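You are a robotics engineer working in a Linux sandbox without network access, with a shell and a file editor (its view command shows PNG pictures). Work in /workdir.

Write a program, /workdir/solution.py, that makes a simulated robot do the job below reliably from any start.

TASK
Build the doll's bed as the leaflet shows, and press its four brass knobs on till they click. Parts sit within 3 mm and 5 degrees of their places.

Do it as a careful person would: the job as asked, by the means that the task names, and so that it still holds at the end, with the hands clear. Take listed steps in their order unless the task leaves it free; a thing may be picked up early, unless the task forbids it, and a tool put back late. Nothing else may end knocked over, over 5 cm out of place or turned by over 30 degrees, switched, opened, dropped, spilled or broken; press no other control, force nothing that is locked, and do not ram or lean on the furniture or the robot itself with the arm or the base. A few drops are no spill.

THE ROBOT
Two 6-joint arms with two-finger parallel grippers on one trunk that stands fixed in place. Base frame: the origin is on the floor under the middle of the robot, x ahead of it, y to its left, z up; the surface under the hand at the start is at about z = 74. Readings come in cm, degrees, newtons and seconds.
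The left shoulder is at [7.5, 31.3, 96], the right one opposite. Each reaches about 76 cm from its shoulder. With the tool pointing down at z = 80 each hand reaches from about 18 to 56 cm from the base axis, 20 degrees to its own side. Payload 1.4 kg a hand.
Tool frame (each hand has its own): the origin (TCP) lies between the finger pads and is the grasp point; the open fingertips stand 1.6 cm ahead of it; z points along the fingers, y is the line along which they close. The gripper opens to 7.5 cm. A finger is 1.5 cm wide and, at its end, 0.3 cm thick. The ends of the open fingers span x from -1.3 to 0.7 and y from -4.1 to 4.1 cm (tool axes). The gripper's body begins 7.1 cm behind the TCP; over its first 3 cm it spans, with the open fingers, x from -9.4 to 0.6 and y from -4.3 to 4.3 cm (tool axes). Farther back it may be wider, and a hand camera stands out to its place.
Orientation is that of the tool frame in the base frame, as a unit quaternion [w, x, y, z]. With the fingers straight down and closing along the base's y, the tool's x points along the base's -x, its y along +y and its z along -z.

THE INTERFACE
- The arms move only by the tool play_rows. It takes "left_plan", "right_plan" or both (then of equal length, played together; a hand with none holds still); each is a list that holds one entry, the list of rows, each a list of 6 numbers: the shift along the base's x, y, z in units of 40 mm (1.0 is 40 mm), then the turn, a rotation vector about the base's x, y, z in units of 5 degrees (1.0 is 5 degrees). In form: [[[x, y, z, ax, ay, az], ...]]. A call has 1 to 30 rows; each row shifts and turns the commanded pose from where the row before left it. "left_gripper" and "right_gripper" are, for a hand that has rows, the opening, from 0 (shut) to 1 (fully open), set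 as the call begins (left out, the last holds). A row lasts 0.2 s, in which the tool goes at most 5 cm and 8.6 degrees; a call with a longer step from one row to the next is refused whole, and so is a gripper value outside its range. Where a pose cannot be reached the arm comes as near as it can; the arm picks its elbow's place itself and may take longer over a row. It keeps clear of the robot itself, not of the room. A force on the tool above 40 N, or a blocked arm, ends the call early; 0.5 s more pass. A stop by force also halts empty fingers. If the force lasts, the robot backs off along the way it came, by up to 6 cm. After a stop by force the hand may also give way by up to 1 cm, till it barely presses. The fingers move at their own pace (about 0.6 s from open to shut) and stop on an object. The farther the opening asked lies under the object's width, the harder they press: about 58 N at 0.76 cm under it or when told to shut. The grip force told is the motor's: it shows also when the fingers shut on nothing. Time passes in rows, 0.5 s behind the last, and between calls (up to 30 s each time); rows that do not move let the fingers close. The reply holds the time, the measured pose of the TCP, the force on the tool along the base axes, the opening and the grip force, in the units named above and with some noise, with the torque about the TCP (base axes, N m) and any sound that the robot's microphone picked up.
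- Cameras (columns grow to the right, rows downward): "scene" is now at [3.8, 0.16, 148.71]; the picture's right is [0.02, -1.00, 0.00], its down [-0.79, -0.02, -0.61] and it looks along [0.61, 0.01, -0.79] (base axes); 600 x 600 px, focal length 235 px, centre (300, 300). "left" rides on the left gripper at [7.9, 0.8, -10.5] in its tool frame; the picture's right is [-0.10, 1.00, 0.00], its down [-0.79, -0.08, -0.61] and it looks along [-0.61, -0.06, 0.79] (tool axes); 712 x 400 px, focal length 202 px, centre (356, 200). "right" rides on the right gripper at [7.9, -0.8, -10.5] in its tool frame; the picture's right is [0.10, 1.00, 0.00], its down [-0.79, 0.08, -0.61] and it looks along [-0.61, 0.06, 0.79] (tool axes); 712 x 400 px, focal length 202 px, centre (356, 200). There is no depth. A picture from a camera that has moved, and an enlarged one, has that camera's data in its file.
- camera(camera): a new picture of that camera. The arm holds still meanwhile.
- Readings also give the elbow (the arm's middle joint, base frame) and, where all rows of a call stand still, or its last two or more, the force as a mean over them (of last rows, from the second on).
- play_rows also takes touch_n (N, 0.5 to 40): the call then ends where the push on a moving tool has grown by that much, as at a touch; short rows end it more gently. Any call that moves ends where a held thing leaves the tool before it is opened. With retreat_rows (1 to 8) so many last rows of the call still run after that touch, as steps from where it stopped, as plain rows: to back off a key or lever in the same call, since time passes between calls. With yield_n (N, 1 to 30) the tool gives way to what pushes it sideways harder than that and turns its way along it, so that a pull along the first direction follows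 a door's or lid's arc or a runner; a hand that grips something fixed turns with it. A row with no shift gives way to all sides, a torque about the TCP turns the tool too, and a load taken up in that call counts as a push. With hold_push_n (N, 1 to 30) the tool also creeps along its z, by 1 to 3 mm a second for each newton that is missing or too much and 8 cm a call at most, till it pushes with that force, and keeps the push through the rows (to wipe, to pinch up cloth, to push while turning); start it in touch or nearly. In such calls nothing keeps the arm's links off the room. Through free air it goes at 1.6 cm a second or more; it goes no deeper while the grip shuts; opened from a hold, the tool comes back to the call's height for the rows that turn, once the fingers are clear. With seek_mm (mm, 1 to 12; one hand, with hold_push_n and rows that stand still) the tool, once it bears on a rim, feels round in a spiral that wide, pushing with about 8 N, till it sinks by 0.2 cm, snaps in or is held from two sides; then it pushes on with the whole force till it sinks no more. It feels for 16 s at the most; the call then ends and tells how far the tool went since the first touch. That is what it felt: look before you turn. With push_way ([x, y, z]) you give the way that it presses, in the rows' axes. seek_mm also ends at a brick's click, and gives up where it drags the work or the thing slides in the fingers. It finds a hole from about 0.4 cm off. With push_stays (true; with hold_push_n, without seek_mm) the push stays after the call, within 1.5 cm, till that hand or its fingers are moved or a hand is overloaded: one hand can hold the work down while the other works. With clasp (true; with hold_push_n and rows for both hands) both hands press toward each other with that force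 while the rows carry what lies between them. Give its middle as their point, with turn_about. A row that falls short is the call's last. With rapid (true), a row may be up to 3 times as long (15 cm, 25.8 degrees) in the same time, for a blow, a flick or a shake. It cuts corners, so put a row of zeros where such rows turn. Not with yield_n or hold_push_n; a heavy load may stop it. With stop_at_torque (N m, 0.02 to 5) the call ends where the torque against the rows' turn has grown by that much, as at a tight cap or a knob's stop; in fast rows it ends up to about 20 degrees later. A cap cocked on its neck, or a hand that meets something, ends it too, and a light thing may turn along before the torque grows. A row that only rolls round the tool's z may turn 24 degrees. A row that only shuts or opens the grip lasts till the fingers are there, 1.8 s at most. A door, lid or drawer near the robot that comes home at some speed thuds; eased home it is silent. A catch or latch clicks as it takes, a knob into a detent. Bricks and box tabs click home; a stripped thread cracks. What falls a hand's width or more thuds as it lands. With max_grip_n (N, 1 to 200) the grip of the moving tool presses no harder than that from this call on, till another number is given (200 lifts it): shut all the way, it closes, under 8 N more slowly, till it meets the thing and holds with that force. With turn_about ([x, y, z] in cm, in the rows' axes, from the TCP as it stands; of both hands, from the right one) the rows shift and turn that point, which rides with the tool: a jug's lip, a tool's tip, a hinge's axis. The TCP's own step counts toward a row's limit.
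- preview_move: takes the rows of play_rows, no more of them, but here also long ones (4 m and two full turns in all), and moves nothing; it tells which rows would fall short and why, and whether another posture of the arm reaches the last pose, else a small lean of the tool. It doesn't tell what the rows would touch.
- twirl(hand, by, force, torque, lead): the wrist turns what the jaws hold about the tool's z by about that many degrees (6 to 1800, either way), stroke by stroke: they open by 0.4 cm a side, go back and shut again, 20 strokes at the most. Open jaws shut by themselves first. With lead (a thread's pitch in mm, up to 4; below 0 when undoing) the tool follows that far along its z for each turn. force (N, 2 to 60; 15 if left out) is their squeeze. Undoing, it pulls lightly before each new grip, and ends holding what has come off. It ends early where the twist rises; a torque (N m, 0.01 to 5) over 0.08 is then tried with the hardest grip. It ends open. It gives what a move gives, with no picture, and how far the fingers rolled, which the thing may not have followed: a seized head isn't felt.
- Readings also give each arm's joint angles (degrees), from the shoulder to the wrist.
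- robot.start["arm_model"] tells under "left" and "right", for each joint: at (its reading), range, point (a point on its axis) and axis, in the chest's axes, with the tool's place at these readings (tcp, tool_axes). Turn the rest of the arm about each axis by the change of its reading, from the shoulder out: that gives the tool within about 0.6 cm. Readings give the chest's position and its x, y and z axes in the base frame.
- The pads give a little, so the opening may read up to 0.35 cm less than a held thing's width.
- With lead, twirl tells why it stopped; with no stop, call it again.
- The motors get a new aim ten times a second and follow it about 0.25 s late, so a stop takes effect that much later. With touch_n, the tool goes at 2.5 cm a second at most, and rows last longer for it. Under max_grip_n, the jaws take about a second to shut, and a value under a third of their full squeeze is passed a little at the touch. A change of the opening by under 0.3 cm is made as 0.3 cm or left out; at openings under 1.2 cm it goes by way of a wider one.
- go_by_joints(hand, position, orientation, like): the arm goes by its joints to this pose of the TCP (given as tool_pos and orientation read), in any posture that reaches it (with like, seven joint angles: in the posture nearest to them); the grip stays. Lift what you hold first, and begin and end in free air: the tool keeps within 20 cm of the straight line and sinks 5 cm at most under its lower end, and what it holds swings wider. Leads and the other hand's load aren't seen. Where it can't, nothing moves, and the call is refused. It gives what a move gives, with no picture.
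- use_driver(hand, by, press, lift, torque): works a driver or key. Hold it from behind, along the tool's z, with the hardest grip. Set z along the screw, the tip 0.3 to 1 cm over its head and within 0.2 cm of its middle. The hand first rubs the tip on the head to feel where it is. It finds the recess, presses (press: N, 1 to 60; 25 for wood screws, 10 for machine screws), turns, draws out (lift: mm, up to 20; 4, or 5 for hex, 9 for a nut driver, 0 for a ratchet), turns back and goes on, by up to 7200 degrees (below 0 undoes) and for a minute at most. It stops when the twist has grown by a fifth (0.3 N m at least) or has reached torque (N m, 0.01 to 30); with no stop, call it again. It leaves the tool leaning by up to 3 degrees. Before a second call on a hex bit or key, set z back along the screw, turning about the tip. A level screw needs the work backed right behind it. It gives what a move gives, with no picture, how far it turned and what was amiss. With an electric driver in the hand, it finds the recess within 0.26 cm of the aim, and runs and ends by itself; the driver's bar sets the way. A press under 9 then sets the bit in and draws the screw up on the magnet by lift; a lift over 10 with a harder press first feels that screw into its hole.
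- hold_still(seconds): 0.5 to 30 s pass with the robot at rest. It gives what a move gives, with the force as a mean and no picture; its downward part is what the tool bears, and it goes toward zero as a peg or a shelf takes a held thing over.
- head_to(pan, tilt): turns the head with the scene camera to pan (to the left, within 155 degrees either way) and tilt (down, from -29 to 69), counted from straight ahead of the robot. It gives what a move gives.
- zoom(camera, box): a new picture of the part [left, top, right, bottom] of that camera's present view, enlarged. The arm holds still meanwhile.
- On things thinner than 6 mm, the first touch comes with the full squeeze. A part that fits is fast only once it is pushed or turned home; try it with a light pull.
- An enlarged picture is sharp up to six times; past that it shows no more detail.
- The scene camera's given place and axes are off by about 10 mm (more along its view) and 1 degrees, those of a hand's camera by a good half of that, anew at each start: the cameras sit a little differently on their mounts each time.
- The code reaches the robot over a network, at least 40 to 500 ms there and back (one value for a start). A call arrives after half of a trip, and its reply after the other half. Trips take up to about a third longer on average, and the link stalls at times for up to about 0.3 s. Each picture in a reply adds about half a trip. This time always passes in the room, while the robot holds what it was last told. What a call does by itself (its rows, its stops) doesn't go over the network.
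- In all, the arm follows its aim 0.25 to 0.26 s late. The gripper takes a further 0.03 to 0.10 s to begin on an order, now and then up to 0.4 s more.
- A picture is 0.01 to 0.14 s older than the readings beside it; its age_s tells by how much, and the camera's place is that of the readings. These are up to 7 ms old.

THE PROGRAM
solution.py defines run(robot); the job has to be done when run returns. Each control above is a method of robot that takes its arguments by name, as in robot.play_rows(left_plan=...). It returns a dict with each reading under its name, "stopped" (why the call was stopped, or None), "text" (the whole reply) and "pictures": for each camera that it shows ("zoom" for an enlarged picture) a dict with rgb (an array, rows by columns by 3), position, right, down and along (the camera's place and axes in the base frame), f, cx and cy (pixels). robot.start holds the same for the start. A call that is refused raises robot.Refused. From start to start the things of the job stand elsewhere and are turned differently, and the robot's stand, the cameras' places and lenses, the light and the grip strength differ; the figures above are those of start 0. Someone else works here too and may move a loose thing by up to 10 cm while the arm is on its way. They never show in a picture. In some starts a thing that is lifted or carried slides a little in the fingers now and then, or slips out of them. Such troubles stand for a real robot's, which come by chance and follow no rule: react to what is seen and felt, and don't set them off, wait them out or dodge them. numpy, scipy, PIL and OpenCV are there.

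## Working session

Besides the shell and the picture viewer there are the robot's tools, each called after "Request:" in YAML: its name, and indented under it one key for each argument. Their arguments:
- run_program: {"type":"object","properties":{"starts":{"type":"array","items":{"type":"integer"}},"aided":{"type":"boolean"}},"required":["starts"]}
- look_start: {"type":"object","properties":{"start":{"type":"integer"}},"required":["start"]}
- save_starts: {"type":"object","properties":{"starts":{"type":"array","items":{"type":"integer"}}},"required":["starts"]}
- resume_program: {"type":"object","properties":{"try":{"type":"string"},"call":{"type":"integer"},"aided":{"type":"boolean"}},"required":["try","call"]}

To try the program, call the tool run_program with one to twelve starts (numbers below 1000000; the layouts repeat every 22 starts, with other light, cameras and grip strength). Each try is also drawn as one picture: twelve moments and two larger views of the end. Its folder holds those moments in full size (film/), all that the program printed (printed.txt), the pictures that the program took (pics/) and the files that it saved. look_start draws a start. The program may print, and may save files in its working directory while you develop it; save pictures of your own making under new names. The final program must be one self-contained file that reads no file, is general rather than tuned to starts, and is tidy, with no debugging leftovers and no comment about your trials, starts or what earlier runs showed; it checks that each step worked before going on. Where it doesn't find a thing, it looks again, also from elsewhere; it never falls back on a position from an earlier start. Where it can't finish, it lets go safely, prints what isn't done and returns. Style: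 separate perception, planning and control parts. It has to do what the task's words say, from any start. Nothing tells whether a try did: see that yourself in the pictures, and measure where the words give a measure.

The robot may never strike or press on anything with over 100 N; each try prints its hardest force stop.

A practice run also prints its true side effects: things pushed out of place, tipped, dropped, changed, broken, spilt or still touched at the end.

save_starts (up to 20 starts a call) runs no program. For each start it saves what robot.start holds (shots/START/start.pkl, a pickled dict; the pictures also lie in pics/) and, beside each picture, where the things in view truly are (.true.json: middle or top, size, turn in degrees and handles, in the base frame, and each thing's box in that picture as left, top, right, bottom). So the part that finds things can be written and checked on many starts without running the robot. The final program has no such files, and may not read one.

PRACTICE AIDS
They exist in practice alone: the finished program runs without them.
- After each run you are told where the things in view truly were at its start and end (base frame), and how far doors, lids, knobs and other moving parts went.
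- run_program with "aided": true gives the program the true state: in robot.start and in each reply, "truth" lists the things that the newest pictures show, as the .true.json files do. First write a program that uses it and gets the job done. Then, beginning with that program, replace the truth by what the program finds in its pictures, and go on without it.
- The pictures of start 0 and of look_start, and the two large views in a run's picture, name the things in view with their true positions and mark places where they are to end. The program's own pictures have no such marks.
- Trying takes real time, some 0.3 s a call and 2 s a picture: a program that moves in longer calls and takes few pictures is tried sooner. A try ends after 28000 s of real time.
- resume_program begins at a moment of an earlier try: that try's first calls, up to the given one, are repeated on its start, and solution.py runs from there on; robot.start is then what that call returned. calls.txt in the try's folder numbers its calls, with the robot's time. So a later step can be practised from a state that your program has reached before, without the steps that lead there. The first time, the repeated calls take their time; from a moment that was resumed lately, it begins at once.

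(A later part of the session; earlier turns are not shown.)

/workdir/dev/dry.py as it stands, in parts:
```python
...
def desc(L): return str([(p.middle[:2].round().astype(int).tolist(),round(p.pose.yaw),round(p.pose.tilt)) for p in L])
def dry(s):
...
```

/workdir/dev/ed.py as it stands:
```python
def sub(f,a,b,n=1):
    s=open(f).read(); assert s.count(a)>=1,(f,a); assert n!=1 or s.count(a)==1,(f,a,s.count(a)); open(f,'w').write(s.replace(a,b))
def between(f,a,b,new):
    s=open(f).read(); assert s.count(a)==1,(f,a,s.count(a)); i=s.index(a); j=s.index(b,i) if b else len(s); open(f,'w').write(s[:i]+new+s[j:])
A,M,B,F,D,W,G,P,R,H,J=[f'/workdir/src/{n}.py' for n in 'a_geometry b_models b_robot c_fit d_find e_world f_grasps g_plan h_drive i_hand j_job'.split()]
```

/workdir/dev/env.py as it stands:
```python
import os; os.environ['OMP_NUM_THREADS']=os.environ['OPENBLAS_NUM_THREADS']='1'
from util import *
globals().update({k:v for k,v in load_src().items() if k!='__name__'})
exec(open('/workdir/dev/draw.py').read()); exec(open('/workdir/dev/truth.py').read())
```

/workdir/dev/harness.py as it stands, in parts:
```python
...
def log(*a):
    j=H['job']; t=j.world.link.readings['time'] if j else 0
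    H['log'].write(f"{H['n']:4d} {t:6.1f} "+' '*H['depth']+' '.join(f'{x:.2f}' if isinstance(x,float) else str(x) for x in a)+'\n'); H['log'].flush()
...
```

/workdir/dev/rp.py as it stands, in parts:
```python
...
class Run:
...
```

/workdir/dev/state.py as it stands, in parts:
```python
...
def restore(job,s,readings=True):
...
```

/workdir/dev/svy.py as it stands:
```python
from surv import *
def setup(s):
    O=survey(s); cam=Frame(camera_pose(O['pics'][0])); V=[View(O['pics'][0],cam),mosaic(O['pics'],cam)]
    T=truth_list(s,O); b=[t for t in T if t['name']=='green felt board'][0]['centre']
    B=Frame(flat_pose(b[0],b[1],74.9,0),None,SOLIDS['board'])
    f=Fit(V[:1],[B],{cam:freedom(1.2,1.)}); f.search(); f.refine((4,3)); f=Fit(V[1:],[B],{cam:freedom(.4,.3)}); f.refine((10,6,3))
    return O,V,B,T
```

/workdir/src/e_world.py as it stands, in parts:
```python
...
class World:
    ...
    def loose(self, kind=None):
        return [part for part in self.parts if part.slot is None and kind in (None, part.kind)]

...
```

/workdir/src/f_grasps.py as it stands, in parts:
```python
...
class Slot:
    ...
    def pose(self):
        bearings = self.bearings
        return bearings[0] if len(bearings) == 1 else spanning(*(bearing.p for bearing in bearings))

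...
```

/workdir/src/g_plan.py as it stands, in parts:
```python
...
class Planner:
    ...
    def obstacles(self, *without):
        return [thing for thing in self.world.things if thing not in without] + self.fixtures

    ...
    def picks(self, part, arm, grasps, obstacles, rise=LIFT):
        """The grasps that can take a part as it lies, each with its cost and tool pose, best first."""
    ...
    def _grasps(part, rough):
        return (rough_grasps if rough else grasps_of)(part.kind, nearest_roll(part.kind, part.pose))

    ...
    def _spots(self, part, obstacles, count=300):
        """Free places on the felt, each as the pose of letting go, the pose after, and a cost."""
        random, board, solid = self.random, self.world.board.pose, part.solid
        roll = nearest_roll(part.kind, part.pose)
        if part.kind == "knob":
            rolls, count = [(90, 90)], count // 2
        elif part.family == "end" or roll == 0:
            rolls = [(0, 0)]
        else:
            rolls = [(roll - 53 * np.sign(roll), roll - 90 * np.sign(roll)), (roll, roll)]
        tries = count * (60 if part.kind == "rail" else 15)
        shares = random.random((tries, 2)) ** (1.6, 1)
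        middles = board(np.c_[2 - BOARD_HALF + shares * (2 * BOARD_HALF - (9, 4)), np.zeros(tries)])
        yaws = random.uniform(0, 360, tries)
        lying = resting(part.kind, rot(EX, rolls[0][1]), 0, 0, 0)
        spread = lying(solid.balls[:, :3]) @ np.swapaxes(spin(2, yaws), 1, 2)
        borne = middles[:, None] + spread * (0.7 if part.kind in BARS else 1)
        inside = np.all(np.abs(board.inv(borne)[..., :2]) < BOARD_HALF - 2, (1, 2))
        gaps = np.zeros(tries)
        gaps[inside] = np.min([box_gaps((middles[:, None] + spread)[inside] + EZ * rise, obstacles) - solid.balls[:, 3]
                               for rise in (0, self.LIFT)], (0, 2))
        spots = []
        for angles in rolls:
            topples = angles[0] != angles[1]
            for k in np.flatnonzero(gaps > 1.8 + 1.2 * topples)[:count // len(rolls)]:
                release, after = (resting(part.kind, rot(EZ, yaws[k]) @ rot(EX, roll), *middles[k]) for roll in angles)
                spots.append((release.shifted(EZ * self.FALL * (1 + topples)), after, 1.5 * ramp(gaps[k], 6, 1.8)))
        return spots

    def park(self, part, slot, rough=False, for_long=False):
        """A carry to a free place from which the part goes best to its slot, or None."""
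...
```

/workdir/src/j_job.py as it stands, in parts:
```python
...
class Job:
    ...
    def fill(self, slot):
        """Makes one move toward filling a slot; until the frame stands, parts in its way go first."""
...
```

```bash
cd /workdir; cat src/d_find.py
```

```text
# ======================================================================================
# Perception: finding the board and the loose parts
# ======================================================================================

def camera_pose(picture):
    u, _, vt = np.linalg.svd(np.c_[picture["right"], picture["down"], picture["along"]])
    return Pose(picture["position"], u @ vt)


def ramp(value, low, high):
    return np.clip((value - low) / (high - low), 0, 1)


def green_view(picture, camera):
    """A view that shows only what is green."""
    red, green, blue = np.moveaxis(View(picture, camera).smooth, 2, 0)
    shade = 60 + 120 * ramp(green - red, -0.08, 0.04) * (green > blue - 0.1)
    return View({**picture, "rgb": np.dstack([shade] * 3).astype(np.uint8)}, camera)


def guess_board(green, level):
    """Where a rectangle of the board's size covers the most green."""
    xs, ys = np.arange(10, 105, 0.5), np.arange(-95, 95, 0.5)
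    grid = np.stack(np.broadcast_arrays(xs[:, None], ys, level), -1)
    felt = cv2.remap(green.rgb[..., 0], green.project(grid)[0].astype(np.float32), None, cv2.INTER_LINEAR)
    felt = ramp(felt.astype(np.float32), 60, 180)
    span = np.arange(-52, 52.1, 0.5)
    offsets = np.stack(np.broadcast_arrays(span[:, None], span, 0), -1)
    guesses = []
    for yaw in np.arange(-30, 30.1, 1.5):
        outside = np.max(np.abs(offsets @ rot(EZ, yaw))[..., :2] - BOARD_HALF, -1)
        kernel = (outside < 0) - 2.0 * ((outside > 0) & (outside < 3))
        score = cv2.filter2D(felt, -1, kernel, borderType=cv2.BORDER_CONSTANT)
        i, j = np.unravel_index(score.argmax(), score.shape)
        guesses.append((score[i, j], flat_pose(xs[i], ys[j], level, yaw)))
    return max(guesses, key=first)[1]


def mosaic(pictures, camera):
    """One view made of enlargements of the same camera, the first of them at the back."""
    f = max(picture["f"] for picture in pictures[1:])
    spans = [(np.array([(0, 0), picture["rgb"].shape[1::-1]]) - (picture["cx"], picture["cy"]))
             * f / picture["f"] for picture in pictures]
    low, high = np.min(spans[1:], (0, 1)), np.max(spans[1:], (0, 1))
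    size = np.ceil(high - low).astype(int)
    rgb = np.zeros((size[1], size[0], 3), np.uint8)
    for picture, span in zip(pictures, spans):
        scale = f / picture["f"]
        warp = np.c_[scale * np.eye(2), span[0] - low + (scale - 1) / 2]
        cv2.warpAffine(picture["rgb"], warp, tuple(size), rgb, cv2.INTER_LINEAR, cv2.BORDER_TRANSPARENT)
    return View({"rgb": rgb, "f": f, "cx": -low[0], "cy": -low[1]}, camera)


class Part(Frame):
    """A thing of the job, with the uncertainty of its pose in its parent's axes."""

    def __init__(self, kind, pose):
        super().__init__(pose, None, SOLIDS[kind])
        self.kind, self.family, self.slot = kind, family(kind), None
        self.set_loose(pose)

    def set_loose(self, pose, leeway=1.0):
        """Takes the part as lying by itself at a pose."""
        self.place(pose)
        self.doubt = on_table(0.12, 7 / self.solid.radius) * leeway

    @property
    def middle(self):
        return self.pose(self.solid.centre)

    def corners(self, margin=0.0):
        return self.pose(self.solid.box(margin))


def floor_at(board, x, y):
    """Height of what lies under places: the felt, or the table beside it."""
    local = board.pose.inv(np.stack(np.broadcast_arrays(x, y, 0.0), -1))
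    return board.pose.p[2] - BOARD_THICK * np.any(np.abs(local[..., :2]) > BOARD_HALF, -1)


def on_edge(kind, pose, board):
    """Whether a part lies across the board's edge, where it may tilt."""
    return kind in ("slat", "rail", "knob") and np.ptp(floor_at(board, *pose(SOLIDS[kind].box())[:, :2].T)) > 0


def bedded(kind, pose, board):
    """The pose near this one in which a slat or rail lies lowest on the board's edge and the table."""
    solid = SOLIDS[kind]
    level = resting(kind, rot(EZ, pose.yaw) @ rot(EX, nearest_roll(kind, pose)), *pose(solid.centre)[:2], 0)
    points, middle = level(solid.points[::5]), level(solid.centre)
    rows, sunk = np.c_[points[:, :2] - middle[:2], np.ones(len(points))], floor_at(board, *points[:, :2].T) - points[:, 2]
    *slope, rise = optimize.linprog(EZ, -rows, -sunk, bounds=[(-0.4, 0.4), (-0.4, 0.4), (None, None)]).x
    return level.turned(swing(EZ, unit(EZ - (*slope, 0))), middle).shifted(EZ * rise)


def looseness(kind, pose, tilting=False):
    """How a resting part may differ from a rough guess."""
    if kind == "knob":
        tilt = 12 if tilting or pose.tilt > 120 else 3
        return freedom((0.4, 0.4, 0.3 * tilting), (tilt, tilt, 15))
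    turn = np.radians(45 / SOLIDS[kind].radius)
    along = np.diag([1.1, 0.5, 0.4 * tilting, 0.05 * tilting, 0.6 * turn * tilting, turn])
    return np.kron(np.eye(2), rot(EZ, pose.yaw)) @ along[:, along.any(0)]


class Finder:
    """Finds parts in one view: by colour and contrast first, then by fitting their edges."""

    NEUTRAL = 0.4
    SURE = 0.66

    def __init__(self, view, board, known, felt):
        self.view, self.board, self.known = view, board, list(known)
        self.colour = view.blurred(1.5)
        self.hidden = view.cover(self.known)
        red, green, blue = np.moveaxis(self.colour - felt.astype(np.float32), 2, 0)
        warm, yellow = red - green, green - blue
        self.materials = {"wood": ramp(warm, 0.16, 0.28) * ramp(warm, 0.85, 0.7),
                          "paint": ramp(green, 0.1, 0.35) * ramp(warm, 0.36, 0.27),
                          "heart": cv2.dilate(ramp(warm, 0.6, 0.8), np.ones((7, 7))),
                          "brass": ramp(yellow - 0.6 * warm, 0.08, 0.28) * ramp(warm, 0.1, 0.2)}

    def _at(self, image, points):
        pixels, depth = self.view.project(points)
        u, v = (np.clip(pixels[..., a] + 0.5, 0, self.view.size[a] - 1).astype(int) for a in (0, 1))
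        inside = (depth > 1) & (u > 0) & (v > 0) & (u < self.view.size[0] - 1) & (v < self.view.size[1] - 1)
        return image[v, u], inside & (self.hidden[v, u] == 0)

    def _rest(self, kind, R, x, y):
        in_holder = family(kind) == "panel" and R[2, 2] > 0.7
        return resting(kind, R, x, y, floor_at(self.board, x, y) + HOLDER_FLOOR * in_holder)

    @staticmethod
    def _probes(kind):
        """Points in a part, each with its material, and the line and girth that it has there."""
        if kind == "knob":
            return [(np.zeros(3), "brass", axis, np.full(3, 0.75))
                    for axis in (EX, EY, unit(EX + EY), unit(EX - EY))]
        if family(kind) == "panel":
            shoulder, _, tip = PANELS[kind]
            return [(EZ * (tip + 1.7), "heart", None, None)] + [
                (np.array([x, 0, z]), "paint", None, None)
                for x in (-6.5, 6.5, -3, 3) for z in (shoulder - 0.6, shoulder - 2)]
        probes = []
        for low, high in SOLIDS[kind].bulk:
            half, axis = (high - low) / 2, np.eye(3)[np.argmax(high - low)]
            for share in (0, -0.85, 0.85, -0.45, 0.45) if half.max() > 3 else ():
                probes.append(((low + high) / 2 + share * half * axis, "paint" if kind == "slat" else "wood",
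                               axis, half * (1 - axis)))
        return sorted(probes, key=lambda probe: abs(probe[0][0]))

    def proposals(self, kind, roll, places):
        """Poses of a part that lies in this way over one of the places, the likeliest first."""
        solid, probes = SOLIDS[kind], self._probes(kind)
        period = 360 if family(kind) in ("end", "panel") and roll else 180
        yaws = np.linspace(0, period, 1 if kind == "knob" else int(solid.high[0] * period / 32), endpoint=False)
        R = spin(2, yaws) @ rot(EX, roll)
        lying = self._rest(kind, rot(EX, roll), *self.board.pose.p[:2])
        height = lying(solid.centre)[2] - self.board.pose.p[2]
        middles = np.c_[places, floor_at(self.board, *places.T) + height]
        if roll == 0 or period == 180:
            like, shown = self._at(self.materials[probes[0][1]], middles + R[0] @ (probes[0][0] - solid.centre))
            middles = middles[(like > 0.3) | ~shown & self.view.shows(middles)]
        spot, turn = np.mgrid[:len(middles), :len(yaws)].reshape(2, -1)
        score = np.zeros(len(spot))
        for k, (point, material, axis, girth) in enumerate(probes):
            inner = middles[spot] + (R @ (point - solid.centre))[turn]
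            like, shown = self._at(self.materials[material], inner)
            if axis is not None:
                across = unit(cross((R @ axis)[turn], inner - self.view.camera.pose.p))
                reach = np.abs(np.einsum("na,nab->nb", across, R[turn])) @ girth + 0.7
                colour, stands_out = self._at(self.colour, inner)[0], 0
                for side in (-1, 1):
                    beside, free = self._at(self.colour, inner + side * across * reach[:, None])
                    contrast = ramp(np.linalg.norm(beside - colour, axis=1), 0.08, 0.4)
                    stands_out = stands_out + np.where(free, contrast, 0.7) / 2
                like = like * stands_out ** 2
            score += np.where(shown, like, self.NEUTRAL)
            keep = score > 0.07 + 0.38 * k
            spot, turn, score = spot[keep], turn[keep], score[keep]
        if kind in BARS:
            for beyond in (-1.2, -2.4, 1.2, 2.4):
                ends = middles[spot] + R[turn, :, 0] * (np.sign(beyond) * solid.high[0] + beyond)
                like, shown = self._at(self.materials[probes[0][1]], ends)
                score -= np.where(shown, like, self.NEUTRAL) * 0.25
        while len(score):
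            best = np.argmax(score)
            yield self._rest(kind, R[turn[best]], *middles[spot[best], :2])
            near = np.linalg.norm(middles[spot] - middles[spot[best]], axis=1) < 2.0
            keep = ~(near & (np.abs(wrap(yaws[turn] - yaws[turn[best]], period)) < 15))
            spot, turn, score = spot[keep], turn[keep], score[keep]

    def overlap(self, pose):
        """How well a knob's outline covers the brass about it."""
        pieces = [self.view.project(pose(piece))[0] for piece in SOLIDS["knob"].pieces]
        reach = 2.1 * self.view.f / self.view.project(pose.p)[1]
        corner, scale = self.view.project(pose.p)[0] - reach, 24 / reach
        warp = np.c_[scale * np.eye(2), -scale * corner]
        brass, hidden = (cv2.warpAffine(image, warp, (48, 48)) for image in (self.materials["brass"], self.hidden))
        brass = ndimage.binary_fill_holes(cv2.morphologyEx(brass, cv2.MORPH_CLOSE, np.ones((5, 5))) > 0.4)
        drawn = np.zeros((48, 48), np.uint8)
        for pixels in pieces:
            cv2.fillConvexPoly(drawn, cv2.convexHull(((pixels - corner) * scale * 16).astype(np.int32)), 1, shift=4)
        drawn, seen = drawn > 0, hidden == 0
        return np.sum(drawn & brass & seen) / (np.sum((drawn | brass) & seen) + 10)

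    def weigh(self, kind, pose, search=True):
        """Fits a part from a rough guess; returns its merit and its pose."""
        body, tilting = Frame(pose, None, SOLIDS[kind]), on_edge(kind, pose, self.board)
        fit = Fit([self.view], [body], {body: looseness(kind, pose, tilting)}, self.known, 4 if kind == "knob" else 8)
        starts = [fit.x]
        if search:
            fit.search(tries=700, most=120)
            starts.append(fit.x)
        fit.refine_best(starts, (6, 3))
        merit, pose = fit.quality() - 0.004 * fit.x @ fit.x, body.pose
        if kind == "knob":
            return 0.35 * merit + 0.65 * self.overlap(pose), pose
        if tilting and merit > 0.5:
            body.local = bedded(kind, pose, self.board)
            fit = Fit([self.view], [body], {body: looseness(kind, pose)}, self.known, 8).refine((8, 5, 3))
            pose = body.pose if fit.quality() > merit - 0.12 else pose
        return merit, pose

    @staticmethod
    def _likelihood(weighed):
        """A bar's merit, less a little if it lies on its side, and more if on its back."""
        merit, pose = weighed
        return merit - 0.06 * (pose.tilt / 180) ** 2

    def identify(self, kind, pose):
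        """Tries each way in which the part could lie at about this pose; returns the best."""
        x, y, _ = middle = pose(SOLIDS[kind].centre)
        if kind in BARS:
            guesses = [self._rest(kind, rot(EZ, pose.yaw) @ rot(EX, roll), x, y) for roll in ROLLS[kind]]
            best = max((self.weigh(kind, guess) for guess in guesses), key=self._likelihood)
            slides = np.arange(0.5, 3.1 if kind == "rail" else 1.6, 0.5)
            slid = [self.weigh(kind, best[1] @ Pose(EX * along), False) for along in np.r_[slides, -slides]]
            return max([best] + slid, key=first)
        if kind != "knob":
            return self.weigh(kind, pose)
        middle = self._brass_middle(middle)
        guesses, floor = [], self._floor_under_knob(middle)
        for roll, step in zip(ROLLS[kind], (20, 360, 120)):
            for yaw in range(0, 360, step):
                guess = resting(kind, rot(EZ, yaw) @ rot(EX, roll), x, y, floor)
                spot = self.view.on_level(middle, guess(KNOB_BULK)[2])
                guesses.append(guess.shifted(spot - guess(KNOB_BULK)))
        guesses.sort(key=lambda guess: -self.overlap(guess))
        return max((self.weigh(kind, guess, False) for guess in guesses[:8]), key=first)

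    def _brass_middle(self, point):
        """The pixel in the middle of the patch of brass near a point."""
        pixel, depth = self.view.project(point)
        disc = np.mgrid[-10:11, -10:11].reshape(2, -1).T / 10
        disc = disc[np.sum(disc ** 2, 1) <= 1] * 2.0 * self.view.f / depth
        for _ in range(3):
            brass = cv2.remap(self.materials["brass"], (pixel + disc)[None].astype(np.float32), None,
                              cv2.INTER_LINEAR)[0]
            pixel = pixel + brass @ disc / (brass.sum() + 1)
        return pixel

    def _floor_under_knob(self, pixel):
        """The level on which a knob that shows at a pixel can lie: the felt, or the table clear of the board."""
        levels = self.board.pose.p[2] - np.array([0, BOARD_THICK])
        spots = self.board.pose.inv([self.view.on_level(pixel, level + 1.1) for level in levels])
        return levels[int(np.sum(np.max(np.abs(spots[:, :2]) - BOARD_HALF, 1)) > 1)]

    def collides(self, kind, pose):
        """Whether a part at this pose would share its room with a known one."""
        balls = SOLIDS[kind].balls
        return any(np.mean(box_gaps(pose(balls[:, :3]), [other]) < 0.3 * balls[:, 3]) > 0.2
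                   for other in self.known if isinstance(other, Part))

    def find(self, kind, count, places, rolls=None, patience=6):
        """Up to `count` parts of a kind over the places; they join the known bodies."""
        found = []
        for roll in rolls or ROLLS[family(kind)][:1]:
            misses = 0
            for pose in self.proposals(kind, roll, places):
                if len(found) == count or misses > patience:
                    break
                if self.collides(kind, pose):
                    continue
                merit, pose = self.identify(kind, pose) if kind == "knob" else self.weigh(kind, pose)
                if merit > 0.35 and kind in BARS:
                    merit, pose = max((merit, pose), self.identify(kind, pose), key=first)
                if merit > self.SURE and not self.collides(kind, pose):
                    found.append(Part(kind, pose))
                    self.known.append(found[-1])
                    self.hidden |= self.view.cover(found[-1:])
                else:
                    misses += 1
        return found


def felt_colour(view, board):
    """The felt's log colour in a view, by which the other colours are judged."""
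    spots = board.pose(np.mgrid[-16:17:2, -42:43:2, 0:1].reshape(3, -1).T)
    u, v = view.project(spots[view.shows(spots)])[0].astype(int).T
    colours = view.blurred(1.5)[v, u]
    return np.median(colours[np.argsort(colours[:, 0] - colours[:, 1])[:len(colours) // 2 + 1]], 0)
```

```bash
cd /workdir; sed -n 1186,1212p runs/027_start68/log.txt | cut -c1-250; sed -n 1308,1320p runs/027_start68/log.txt | cut -c1-250; sed -n 60,80p src/b_models.py; grep -n "ROLLS" -A3 src/b_models.py; grep -n "def nearest_roll" -A22 src/b_models.py; grep -h "FORGET knob\|left the fingers" runs/02[2-7]*/log.txt | awk '{print $3,$4,$5,$6,$7,$8}' | grep -v "t16" | head -30
```

```text
1016 1275.9   MOVE knob (43.12,-46.48,76.00 y-114.6 t90.0) -> near knob of the tall end (35.95,6.78,93.16 y165.4 t0.0) right cost 1.2 rough False lean 30
1017 1282.3    mv r 17 d [-35.23 -24.48  71.16 -62.03  -2.56  -9.22] e [ 0.13  0.08  0.05 -0.07  0.07 -0.  ]
1018 1282.3     FIT#162 v1 q0.88 | tool 0.18,0.2  0.1s
1019 1282.3    inspect True knob (40.51,-46.43,76.00 y-118.9 t90.1) moved 2.61,4 T[42.5, -46.6, 76.0] y-119.0 t90 d[ 1.73 -0.03 -0.  ]
1019 1282.3  ---- fill near knob of the tall end
1019 1282.3   MOVE knob (40.51,-46.43,76.00 y-118.9 t90.1) -> near knob of the tall end (35.88,6.87,93.16 y165.8 t0.0) right cost 1.6 rough False lean 30
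1020 1284.2    mv r 2 d [-2.63 -4.32  6.46 -2.24 -1.14  2.81] e [-0.06 -0.17  0.12  0.04  0.03 -0.24]
1021 1285.0    anchor r [-0.1   0.02 -0.   -0.01  0.02 -0.06]
1022 1285.0     FIT#163 v1 q0.79 | tool 0.04,0.1  0.1s
1023 1285.0    inspect True knob (40.49,-46.43,76.00 y-119.0 t90.3) moved 0.02,0 T[42.5, -46.6, 76.0] y-119.0 t90 d[ 1.75 -0.02 -0.  ]
1023 1285.0    room 4.30 1.05
1024 1287.6    mv r 6 d [  0.21   8.39   3.14 -11.68   0.08   0.36] e [ 0.11 -0.23  0.03  0.26  0.09  0.22]
1024 1287.6    steer [ 0.  -0.4  0.6  0.  -0.2  0.  -0.  -0.4  0.6]
1025 1288.6    grip 0.00 -> 2.02
1026 1290.8      !! play_rows stopped in row 6 (right hand): the held thing left the tool; the commanded pose is now the measured one stopped in row 6 (right hand): the held thing left the tool; the commanded pose is now the measured one
1026 1290.8    mv r 5 d [-0.03 -8.27 -3.09 11.31  0.01 -0.04] e [ 0.03 -0.11 -0.12  0.23  0.   -0.29]
1026 1290.8    FORGET knob (40.51,-46.42,81.09 y-125.3 t90.3)
1026 1290.8    SETBACK the knob left the fingers
1026 1290.8 ---- take_stock
1027 1291.7  anchor r [ 0.   -1.17 -0.07  0.09 -0.11  0.02]
1028 1296.3  mv r 16 d [ 22.01 -52.24 -39.55  71.97   2.89  -5.09] e [ 0.21 -0.24 -0.32  0.11  0.09 -0.19]
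1028 1296.3  SURVEY
1032 1296.3   FIT#164 v1 q0.87 | bed 0.26,0.6 | T(44.48,6.77,74.90 y0.4 t0.0) S[ 0.09 -0.11] 0.0  0.5s
1032 1296.3   found ['knob(38.49,-45.91,76.00 y125.1 t162.0)']
1032 1296.3  ---- fill near knob of the tall end
1032 1296.3   MOVE knob (42.88,-29.36,76.00 y70.7 t90.0) -> near knob of the tall end (35.93,6.71,93.16 y45.4 t0.0) right cost 1.8 rough False lean 15
1033 1302.3    mv r 16 d [  0.84  89.31 -18.34  -4.39  -6.43  17.5 ] e [ 0.44  0.06 -0.44 -0.82 -0.12  0.02]
1111 1398.1   grip 4.20 -> 4.15
1112 1399.9   mv l 4 d [ 0.03 -0.01 -8.65  8.67  0.01  0.06] e [ 0.07  0.02  0.36 -0.16  0.03  0.16]
1112 1399.9  PRESSED 2
1115 1399.9  FIT#176 v3 q0.86 | bed 0.04,0.0 | tool 0.04,0.1 | T(44.49,6.77,74.90 y0.6 t0.0) S[-0.02 -0.07] -0.0  1.0s
1115 1399.9  ---- fill near knob of the short end
1115 1399.9   FORGET knob (38.18,-45.46,76.00 y139.7 t162.0)
1116 1404.6   mv l 9 d [ 34.46 -27.35  21.69   9.94   5.77  35.1 ] e [-0.05 -0.22 -0.05  0.16 -0.1  -0.44]
1117 1404.6   FIT#177 v1 q0.71 | tool 0.46,0.5  0.2s
1117 1404.6   found ['knob(38.49,-45.74,76.00 y14.5 t97.4)']
1117 1404.6   SETBACK no knob was within reach
1117 1404.6 ---- take_stock
1118 1408.1  mv l 11 d [  4.19 -35.31  -8.31  -8.18  -3.18   1.58] e [-0.03 -0.49 -0.24  0.14 -0.48  0.19]
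1118 1408.1  SURVEY
    lobe = [(0, 0)] + [(0.72 + 0.85 * np.cos(a), 2.13 + 0.85 * np.sin(a))
                       for a in np.radians(np.linspace(-41, 148, 9))]
    heart = [((sx * a[0], 0.302 * sy, heart_tip + a[1]), (sx * b[0], 0.302 * sy, heart_tip + b[1]),
              (0, sy, 0)) for a, b in zip(lobe, lobe[1:]) for sx in (-1, 1) for sy in (-1, 1)]
    pieces = [prism(plate, 1, -0.3, 0.3), prism(arch, 1, -0.3, 0.3)]
    steps = [box(-x, x, -0.3, 0.3, low, high) for (x, low), (_, high) in zip(arch[:8:2], arch[2::2])]
    return Solid(pieces, heart, bulk=pieces[:1] + steps)


def knob_solid():
    """The knob has its origin in the middle of the ball and its hole toward -z."""
    base = [(0.95, 0), (0.95, 0.4), (0.7, 0.7)]
    ball = [(0.7, 0.7), (1.1, 1.3), (1.1, 2.1), (0.8, 2.6), (0.02, 2.8)]
    return Solid([lathe(profile, 32) - (0, 0, KNOB_MIDDLE) for profile in (base, ball)],
                 ring(0.33, -KNOB_MIDDLE, -EZ) + ring(0.803, 2.603 - KNOB_MIDDLE, EZ, 32), sharp=60)


def board_solid():
    """The board has its origin in the middle of the felt."""
    (x, y), (a, b) = BOARD_HALF, BOARD_HALF - BOARD_RIM
    felt = [(-a, -b, 0), (a, -b, 0), (a, b, 0), (-a, b, 0)]
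101:ROLLS = {"end": (0, 90), "panel": (0, 90), "slat": (0, 90, -90, 180), "rail": (0, 90, -90),
102-         "knob": (90, 0, 162), "holder": (0,)}
103-
104-
--
110:    return max(ROLLS[family(kind)], key=lambda roll: pose.R[2] @ rot(EX, roll)[2])
111-
112-
113-def resting(kind, R, x, y, floor):
109:def nearest_roll(kind, pose):
110-    return max(ROLLS[family(kind)], key=lambda roll: pose.R[2] @ rot(EX, roll)[2])
111-
112-
113-def resting(kind, R, x, y, floor):
114-    """The pose in which a part with these axes rests on a floor, its middle over (x, y)."""
115-    solid = SOLIDS[kind]
116-    middle = R @ solid.centre
117-    return Pose((x - middle[0], y - middle[1], floor - (solid.corners @ R[2]).min()), R)
FORGET knob (38.99,-42.89,76.00 y21.6 t90.0) 
FORGET knob (38.35,-40.32,76.00 y-153.1 t90.0) 
FORGET knob (38.86,-28.00,76.00 y9.0 t156.4) 
FORGET knob (32.67,-26.81,76.00 y-135.5 t90.0) 
FORGET knob (51.11,-2.25,81.38 y-146.5 t90.2) 
SETBACK the knob left the fingers
FORGET knob (36.41,-35.02,80.98 y78.0 t91.9) 
SETBACK the knob left the fingers
FORGET knob (38.61,-31.36,80.69 y-49.4 t89.2) 
SETBACK the knob left the fingers
FORGET knob (28.86,-32.93,74.84 y43.5 t88.2) 
FORGET knob (43.87,-51.53,76.00 y43.1 t90.0) 
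FORGET knob (40.26,-30.06,76.00 y-105.6 t90.0) 
FORGET knob (33.74,51.50,76.00 y175.6 t90.0) 
FORGET knob (37.14,32.23,76.00 y-67.5 t90.0) 
FORGET knob (35.62,-15.65,76.00 y27.2 t90.0) 
FORGET knob (29.69,-16.07,74.71 y26.2 t88.4) 
FORGET knob (38.78,12.71,85.84 y-132.9 t88.2) 
SETBACK the knob left the fingers
FORGET knob (37.24,-23.81,86.03 y14.3 t89.7) 
SETBACK the knob left the fingers
FORGET knob (46.45,-16.88,76.00 y-177.5 t93.3) 
SETBACK the short end left the
FORGET knob (41.06,-21.53,76.00 y-42.3 t93.8) 
SETBACK the rail left the fingers
FORGET knob (34.34,-27.47,76.00 y-60.0 t97.0) 
FORGET knob (28.65,-21.23,74.72 y122.3 t86.0) 
FORGET knob (36.08,-58.43,76.00 y-34.3 t90.0) 
FORGET knob (40.51,-46.42,81.09 y-125.3 t90.3) 
SETBACK the knob left the fingers
```

```bash
cd /workdir; cat dev/rp.py | head -40; cat dev/mix.py; cat dev/dry.py
```

```text
import sys; sys.path.insert(0,'/workdir/dev')
from env import *
exec(open('/workdir/dev/state.py').read())
class Run:
    def __init__(s,name):
        s.d='/workdir/runs/'+name; s.st=pickle.load(open(s.d+'/start.pkl','rb')); s.R=records(s.d); s.job=Job(FakeRobot(s.st)); s.W=s.job.world
        s.files=[f for f in sorted(glob.glob(s.d+'/pics/*.png'),key=lambda f:int(os.path.basename(f).split('_')[0])) if not os.path.basename(f).startswith('000')]
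        s.cams={'scene':s.W.scene,**{a.side:a.camera for a in s.W.arms}}; s.fits={r['k']:r for r in s.R if r['t']=='fit'}
    def view(s,cam,i,meta=None): return View({**load_pic(s.files[i]),**(meta or {})},s.cams[cam])
    def at(s,k,when='before'):
        r=s.fits[k]; restore(s.job,r[when]); W=s.W; arm={a.side:a for a in W.arms}.get(r['arm'])
        return [s.view(*v) for v in r['views'] if v[1] is not None],arm,{(W.bed if t=='bed' else W.parts[t]):b for t,b in r['suspects'].items() if t is not None and when=='before'}
    def draw(s,V,scale=1): return [overlay(v,s.W.things+[s.W.board],s.W.screens,4,scale) for v in V]
if __name__=='__main__':
    r=Run(sys.argv[1]); ims=[]
    for k in sys.argv[2:]:
        k,*sel=k.split(':'); V,a,S=r.at(int(k.rstrip('b')),'before' if k[-1]=='b' else 'after'); ims+=r.draw([V[int(i)] for i in sel] if sel else V)
    sheet(ims,2 if len(ims)!=3 else 3,'/tmp/l.png')
import sys; sys.path.insert(0,'/workdir/dev')
import dry as D
from dry import *
tw=D.true_world
def mixed(n):
    rng=np.random.default_rng(n); a,b,c=rng.integers(0,20,3); W=tw(a); B=tw(b); C=tw(c)
    old=W.board.pose; new=Pose(B.board.pose.p+np.r_[rng.uniform(-1.2,1.2),rng.uniform(-3,3),0],rot(EZ,rng.uniform(-1,1)))
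    W.board.local=new
    for t in W.things: t.local=new@old.inv@t.local
    keep=[p for p in W.parts if p.family in('panel','rail','slat') or p.kind=='tall end']
    for p in C.parts:
        if p.kind in('knob','short end'):
            p.local=new@C.board.pose.inv@p.local
            if p.kind=='knob': p.local=p.local.turned(rot(EZ,rng.uniform(0,360)),p.pose.p)
            for k in range(200):
                if gap_between(p,keep+[W.holder])>0.8: break
                p.local=p.local.shifted(np.r_[rng.normal(0,1,2),0])
            if p.kind=='knob': p.local=resting('knob',p.pose.R,*p.middle[:2],float(floor_at(W.board,*p.middle[:2])))
            keep.append(p)
    W.parts=keep
    return W
D.true_world=mixed
for n in range(int(sys.argv[1]),int(sys.argv[2])):
    try: D.dry(n)
    except Exception as e: import traceback; print(n,'CRASH',traceback.format_exc()[-300:])
    sys.stdout.flush()
import sys; sys.path.insert(0,'/workdir/dev')
from svy import *
class FD:
    def __init__(s,side,st): s.side=side; s.linkage=Linkage(st['arm_model'][side],st['chest position']); s.q=s.linkage.from_reading(st[side+'_joint angles'])
    def reading(s,n): return 7.5
class FL:
    def __init__(s,st): s.readings=dict(st)
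def true_world(s):
    st=pickle.load(open(f'/workdir/shots/{s}/start.pkl','rb')); W=World(FL(st),[FD(h,st) for h in('left','right')])
    for a in W.arms: a.drive.q=rest_joints(a)
    W.update()
    T=truth_list(s,survey(s)) if s in SURV else truth_all(s); rng=np.random.default_rng(s)
    for t in T:
        k=KIND.get(t['name']); c=t['centre']
        if k is None: continue
        if k=='board': W.board.local=flat_pose(c[0],c[1],74.9,0); continue
        yaw=t['yaw']+(0 if k in('rail','slat') else 90)
        if k=='knob': R=rot(EZ,t['yaw'])@rot(EX,162 if t['tilt']>120 else 90)
        else: R=rot(EZ,yaw)@rot(EX,90 if t['tilt']>60 else 0)
        p=Part(k,resting(k,R,c[0],c[1],t['foot_top_z'][0] if k!='knob' else c[2]-(1.1 if t['tilt']<120 else 1.4)))
        if k=='tall end': p.local=flat_pose(*p.pose.p,0)
        if k=='holder': W.holder=p
        else: W.parts.append(p)
    return W
def do(P,c,log,tag,slot=None):
    W=P.world; a=c.arm
    for o in W.arms:
        if o is not a: o.drive.q=rest_joints(o)
    W.update()
    q=a.calibration.solve(c.pick.p+EZ*P.LIFT,c.pick.R); r1=P.route(a,P.vantage(a,c.pick.shifted(EZ*P.LIFT),c.grasp.span+2),c.grasp.span+2); a.drive.q=q; W.update()
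    c.part.place(Pose(c.part.pose.p+EZ*P.LIFT,c.part.pose.R)); c.part.parent=a.tool; c.part.local=c.grasp.local.inv
    t=c.release@c.grasp.local; q=a.calibration.solve(t.p+EZ*(HOVER[c.part.kind] if c.settled is None else P.LIFT),t.R); r2=P.route(a,P.vantage(a,a.calibration.pose(q),c.grasp.width,c.part),c.grasp.width,c.part); a.drive.q=a.calibration.solve(t.p+EZ*P.LIFT,t.R); W.update()
    lo=''
    if slot is not None and c.settled is None and slot.kind!='tall end':
        qa=a.drive.q; a.drive.q=q; W.update(); o=[x for x in W.arms if x is not a][0]; ql=P.lookout(o,slot); lo='!L' if ql is None else '' if P.route(o,ql,7.5) else '!LR'; a.drive.q=qa; W.update()
    c.part.place(c.settled or c.release)
    ln=np.degrees(np.arccos(-t.R[2,2])); lp=np.degrees(np.arccos(-c.pick.R[2,2]))
    log.append(f"{tag}{a.side[0].upper()}{c.cost:.0f}"+'~'*c.grasp.rough+(f'<{lp:.0f}/{ln:.0f}>' if VERB else '')+('' if r1 else '!R1')+('' if r2 else '!R2')+lo)
def desc(L): return str([(p.middle[:2].round().astype(int).tolist(),round(p.pose.yaw),round(p.pose.tilt)) for p in L])
def dry(s):
    W=true_world(s); P=Planner(W); t0=time.time(); P.choose_site(); log=[f'{s} n{len(W.parts)} y{P.slots[0].pose.p[1]-13.5:.0f} {time.time()-t0:.0f}s']; n=[0]
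    J=Job.__new__(Job); J.world,J.planner,J.clearings=W,P,collections.Counter(); J.search=lambda k:None; J.resited=False
    def move(c,sl):
        do(P,c,log,c.part.family[0] if c.settled is None else '_' if sl is cur else 'c'+c.part.family[0],sl); n[0]+=1
        if c.settled is None:
            c.part.local=sl.pose; c.part.slot=sl; sl.part=c.part
            if sl.kind=='knob': pr=P.handle(c.part); log[-1]+=f'/{pr.cost:.0f}' if pr else 'NOPRESS'
            if sl in P.slots[3:4]+P.slots[8:9]+P.slots[10:11]+P.slots[14:]: h=P.handle(P.slots[10].part or P.slots[1].part); log[-1]+='' if h else '[NOSQ]'
            if sl.kind=='rail': h=P.handle(c.part); log[-1]+=f'/{h.cost:.0f}' if h else '[NOSHUNT]'
        return True
    J.move=move
    for ix in range(15):
        for k in range(12):
            cur=P.slots[ix]
            if cur.part or not W.loose(cur.kind): break
            try: J.fill(cur)
            except Setback: log.append('FAIL '+cur.name+desc(W.loose(cur.kind))); break
        else: log.append('LOOP '+cur.name)
    print(' '.join(log),f'= {n[0]} {time.time()-t0:.0f}s'); return W,P
VERB=0
if __name__=='__main__':
    for s in ([int(a) for a in sys.argv[1:]] or range(20)): dry(s)
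```

```bash
cd /workdir; cat > /tmp/k68.py <<'EOF'
import sys; sys.path.insert(0,'/workdir/dev')
from rp import *
r=Run('027_start68'); S=[x for x in r.R if x['t']=='step' and x['n']==1115][0]; restore(r.job,S['state'])
W=r.W; P=r.job.planner; k=W.loose('knob')[0]; slot=P.slots[14]
print(k.pose.p,k.pose.tilt,k.pose.R[:,2], W.board.pose.p,W.holder.pose.p)
for rough in (0,1):
    for a in W.arms:
        pk=P.picks(k,a,P._grasps(k,rough),P.obstacles())
        print(rough,a.side,len(pk),[(round(c,1),round(np.degrees(np.arccos(-t.R[2,2]))), round(np.degrees(np.arccos(g.local.R[2,2])))) for c,g,t in pk[:12]])
    c=P.park(k,slot,bool(rough)); print('park',c and c.cost)
print(len(P._spots(k,P.obstacles(k))))
EOF
python /tmp/k68.py; grep -c . /tmp/mix1.txt; sed -n 95,117p src/b_models.py
```

```text
[ 38.18 -45.46  76.  ] 162.01958786911808 [ 0.23  0.21 -0.95] [52.09 -4.87 74.9 ] [ 51.64 -38.13  74.9 ]
0 left 0 []
0 right 5 [(np.float64(1.6), 12, 30), (np.float64(1.8), 4, 15), (np.float64(1.9), 4, 15), (np.float64(2.1), 18, 0), (np.float64(2.1), 12, 30)]
park None
1 left 0 []
1 right 6 [(np.float64(3.6), 12, 30), (np.float64(3.7), 48, 30), (np.float64(3.8), 4, 15), (np.float64(3.9), 4, 15), (np.float64(4.1), 18, 0), (np.float64(4.5), 29, 45)]
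park None
150
256
                        spacing=0.25)}

BARS = ("slat", "rail")
COUNTS = {"tall end": 1, "short end": 1, "tall panel": 1, "short panel": 1, "slat": 5, "rail": 2, "knob": 4}

# The ways in which a part can lie, as turns about its own x axis, the usual one first.
ROLLS = {"end": (0, 90), "panel": (0, 90), "slat": (0, 90, -90, 180), "rail": (0, 90, -90),
         "knob": (90, 0, 162), "holder": (0,)}


def family(kind):
    return kind.split()[-1]


def nearest_roll(kind, pose):
    return max(ROLLS[family(kind)], key=lambda roll: pose.R[2] @ rot(EX, roll)[2])


def resting(kind, R, x, y, floor):
    """The pose in which a part with these axes rests on a floor, its middle over (x, y)."""
    solid = SOLIDS[kind]
    middle = R @ solid.centre
    return Pose((x - middle[0], y - middle[1], floor - (solid.corners @ R[2]).min()), R)
```

```bash
cd /workdir; python - <<'EOF'
import sys; sys.path.insert(0,'dev')
from ed import *
sub(P,"""            rolls, count = [(90, 90)], count // 2
""","""            rolls, count = ([(90, 90), (117, 90), (132, 90)], count) if roll > 90 else ([(90, 90)], count // 2)
""")
s=open('dev/dry.py').read()
s=s.replace("            try: J.fill(cur)\n            except Setback: log.append('FAIL '+cur.name+desc(W.loose(cur.kind))); break","            ds=desc(W.loose(cur.kind))\n            try: J.fill(cur)\n            except Setback: log.append('FAIL '+cur.name+ds); break")
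open('dev/dry.py','w').write(s)
EOF
python /tmp/k68.py | tail -6; for n in 102 133 163 174; do python dev/mix.py $n $((n+1)); done & for n in 183 186 205 221 310 336; do python dev/mix.py $n $((n+1)); done; wait
```

```text
0 right 5 [(np.float64(1.6), 12, 30), (np.float64(1.8), 4, 15), (np.float64(1.9), 4, 15), (np.float64(2.1), 18, 0), (np.float64(2.1), 12, 30)]
park 2.171827629914333
1 left 0 []
1 right 6 [(np.float64(3.6), 12, 30), (np.float64(3.7), 48, 30), (np.float64(3.8), 4, 15), (np.float64(3.9), 4, 15), (np.float64(4.1), 18, 0), (np.float64(4.5), 29, 45)]
park 4.346614892955716
300
183 n15 y0 4s ckR3 eL2 eR2 _L5 rR2/2 _L5 rL2/0 sL1 sL2 sL1 sL2 sL4 pR2 pR1 kR2/2 kR1/2 kR3/0 FAIL near knob of the short end[([55, -20], -17, 90)] = 17 11s
102 n15 y5 4s csL4 ckR5 ckR6 ckR7 eL2 eR1 _L7 rL3/2 rL2/1 sL1 sL1 sL2 sL3 sL9~ pR3 pR1 kR4/2 kR1/3 _R4 kR1/0 FAIL near knob of the short end[([68, -13], -24, 90)] = 20 17s
186 n15 y-11 4s ckR6 ckR3 eL2 eR1 rR2/0 rL3/0 sL1 _L4 sR1 sL3 sL3 _L5 sL1 pR1 pR0 kR1/3 kR1/0 _R4 kR1/0 _R5 kR1/0 = 21 11s
133 n15 y-1 3s ckR4 ckR3 ckL4 eL2 eR3 _L5 rR2/1 _L4 rL2/0 sL1 sL2 sL1 _L4 sL1 sL6~ pR2 pR1 kL1/2 kR1/1 kR1/0 _R4 kR1/0 = 22 10s
163 n15 y-16 3s csR3 ckR3 ckR4 eR2 eR1 rR1/0 rR2/0 sR1 sR4 sL1 _L3 sR1 sL5~ pR1 pR1 kR3/3 kR1/0 kR1/0 _R5 kR1/0 = 20 10s
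205 n15 y-0 3s ceR5 ckR4 ckR6 eL2 eR1 _L5 rR2/1 _L5 rL2/0 sL1 sL2 sL1 _L4 sL1 sL7~ pR2 pR1 kR1/3 kR2/2 _R5 kR1/0 FAIL near knob of the short end[([68, -14], -17, 90)] = 21 15s
221 n15 y-0 3s csL4 ckR5 ckL5 eL2 eR2 rR6~/2 rL3/0 sL1 sL2 sL1 sL5~ FAIL slat 3[([69, 44], 93, 0)] pR2 pR1 kL1/3 kR1/2 kR1/0 kR1/0 = 17 9s
174 n15 y-2 3s csR4 ckR8 ckR5 ckL4 eL2 eR3 rR6~/1 rL3/0 sL1 sR0 sL1 sL5~ FAIL slat 3[([70, 42], 92, 0)] pR2 pR1 kR1/3 kR1/2 kL1/0 _R4 kR1/0 = 19 10s
310 n15 y-11 4s ckR4 ckR3 ckR4 eL2 eR1 rR2/0 rL3/0 sL1 _L4 sR2 sL1 sL2 sL3 pR1 pR0 kR1/3 kR1/0 kR1/0 _R4 kR0/0 = 20 11s
336 n15 y-3 4s csL4 ckR3 eL2 eR2 rR6~/1 rL3/0 sL1 sL3 sL1 sL5~ FAIL slat 3[([69, 40], 93, 0)] pR2 pR1 kR3/5 kR2/2 kR1/0 FAIL near knob of the short end[([55, -20], 14, 90)] = 15 13s
```

```bash
cd /workdir; cat > /tmp/m183.py <<'EOF'
import sys; sys.argv=['x','0','0']
exec(open('/workdir/dev/mix.py').read())
import dry as D
W=None
of=Job.fill
def fill(s,slot):
    P=s.planner; W=s.world
    if slot is P.slots[14] and W.loose('knob'):
        k=W.loose('knob')[0]; print('knob',k.pose.p,k.pose.R[:,2],'holder',W.holder.pose.p,'board',W.board.pose.p,'short',P.slots[1].pose.p)
        for rough in (0,1):
            for a in W.arms:
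                for nm,ob in (('all',P.obstacles()),('noholder',P.obstacles(W.holder)),('none',P.fixtures)):
                    pk=P.picks(k,a,P._grasps(k,rough),ob); print(rough,a.side,nm,len(pk),[round(float(c),1) for c,g,t in pk[:3]])
    return of(s,slot)
Job.fill=fill
D.dry(183)
EOF
python /tmp/m183.py
```

```text
knob [ 54.89 -19.98  76.  ] [-0.29 -0.96  0.  ] holder [ 54.27 -31.02  74.9 ] board [54.45  2.48 74.9 ] short [ 47.   -13.09  74.9 ]
0 left all 0 []
0 left noholder 0 []
0 left none 0 []
0 right all 0 []
0 right noholder 2 [1.4, 1.5]
0 right none 6 [0.8, 1.2, 1.3]
1 left all 0 []
1 left noholder 0 []
1 left none 0 []
1 right all 0 []
1 right noholder 2 [2.9, 3.2]
1 right none 53 [2.5, 2.6, 2.6]
183 n15 y0 4s ckR3 eL2 eR2 _L5 rR2/2 _L5 rL2/0 sL1 sL2 sL1 sL2 sL4 pR2 pR1 kR2/2 kR1/2 kR3/0 FAIL near knob of the short end[([55, -20], -17, 90)] = 17 11s
```

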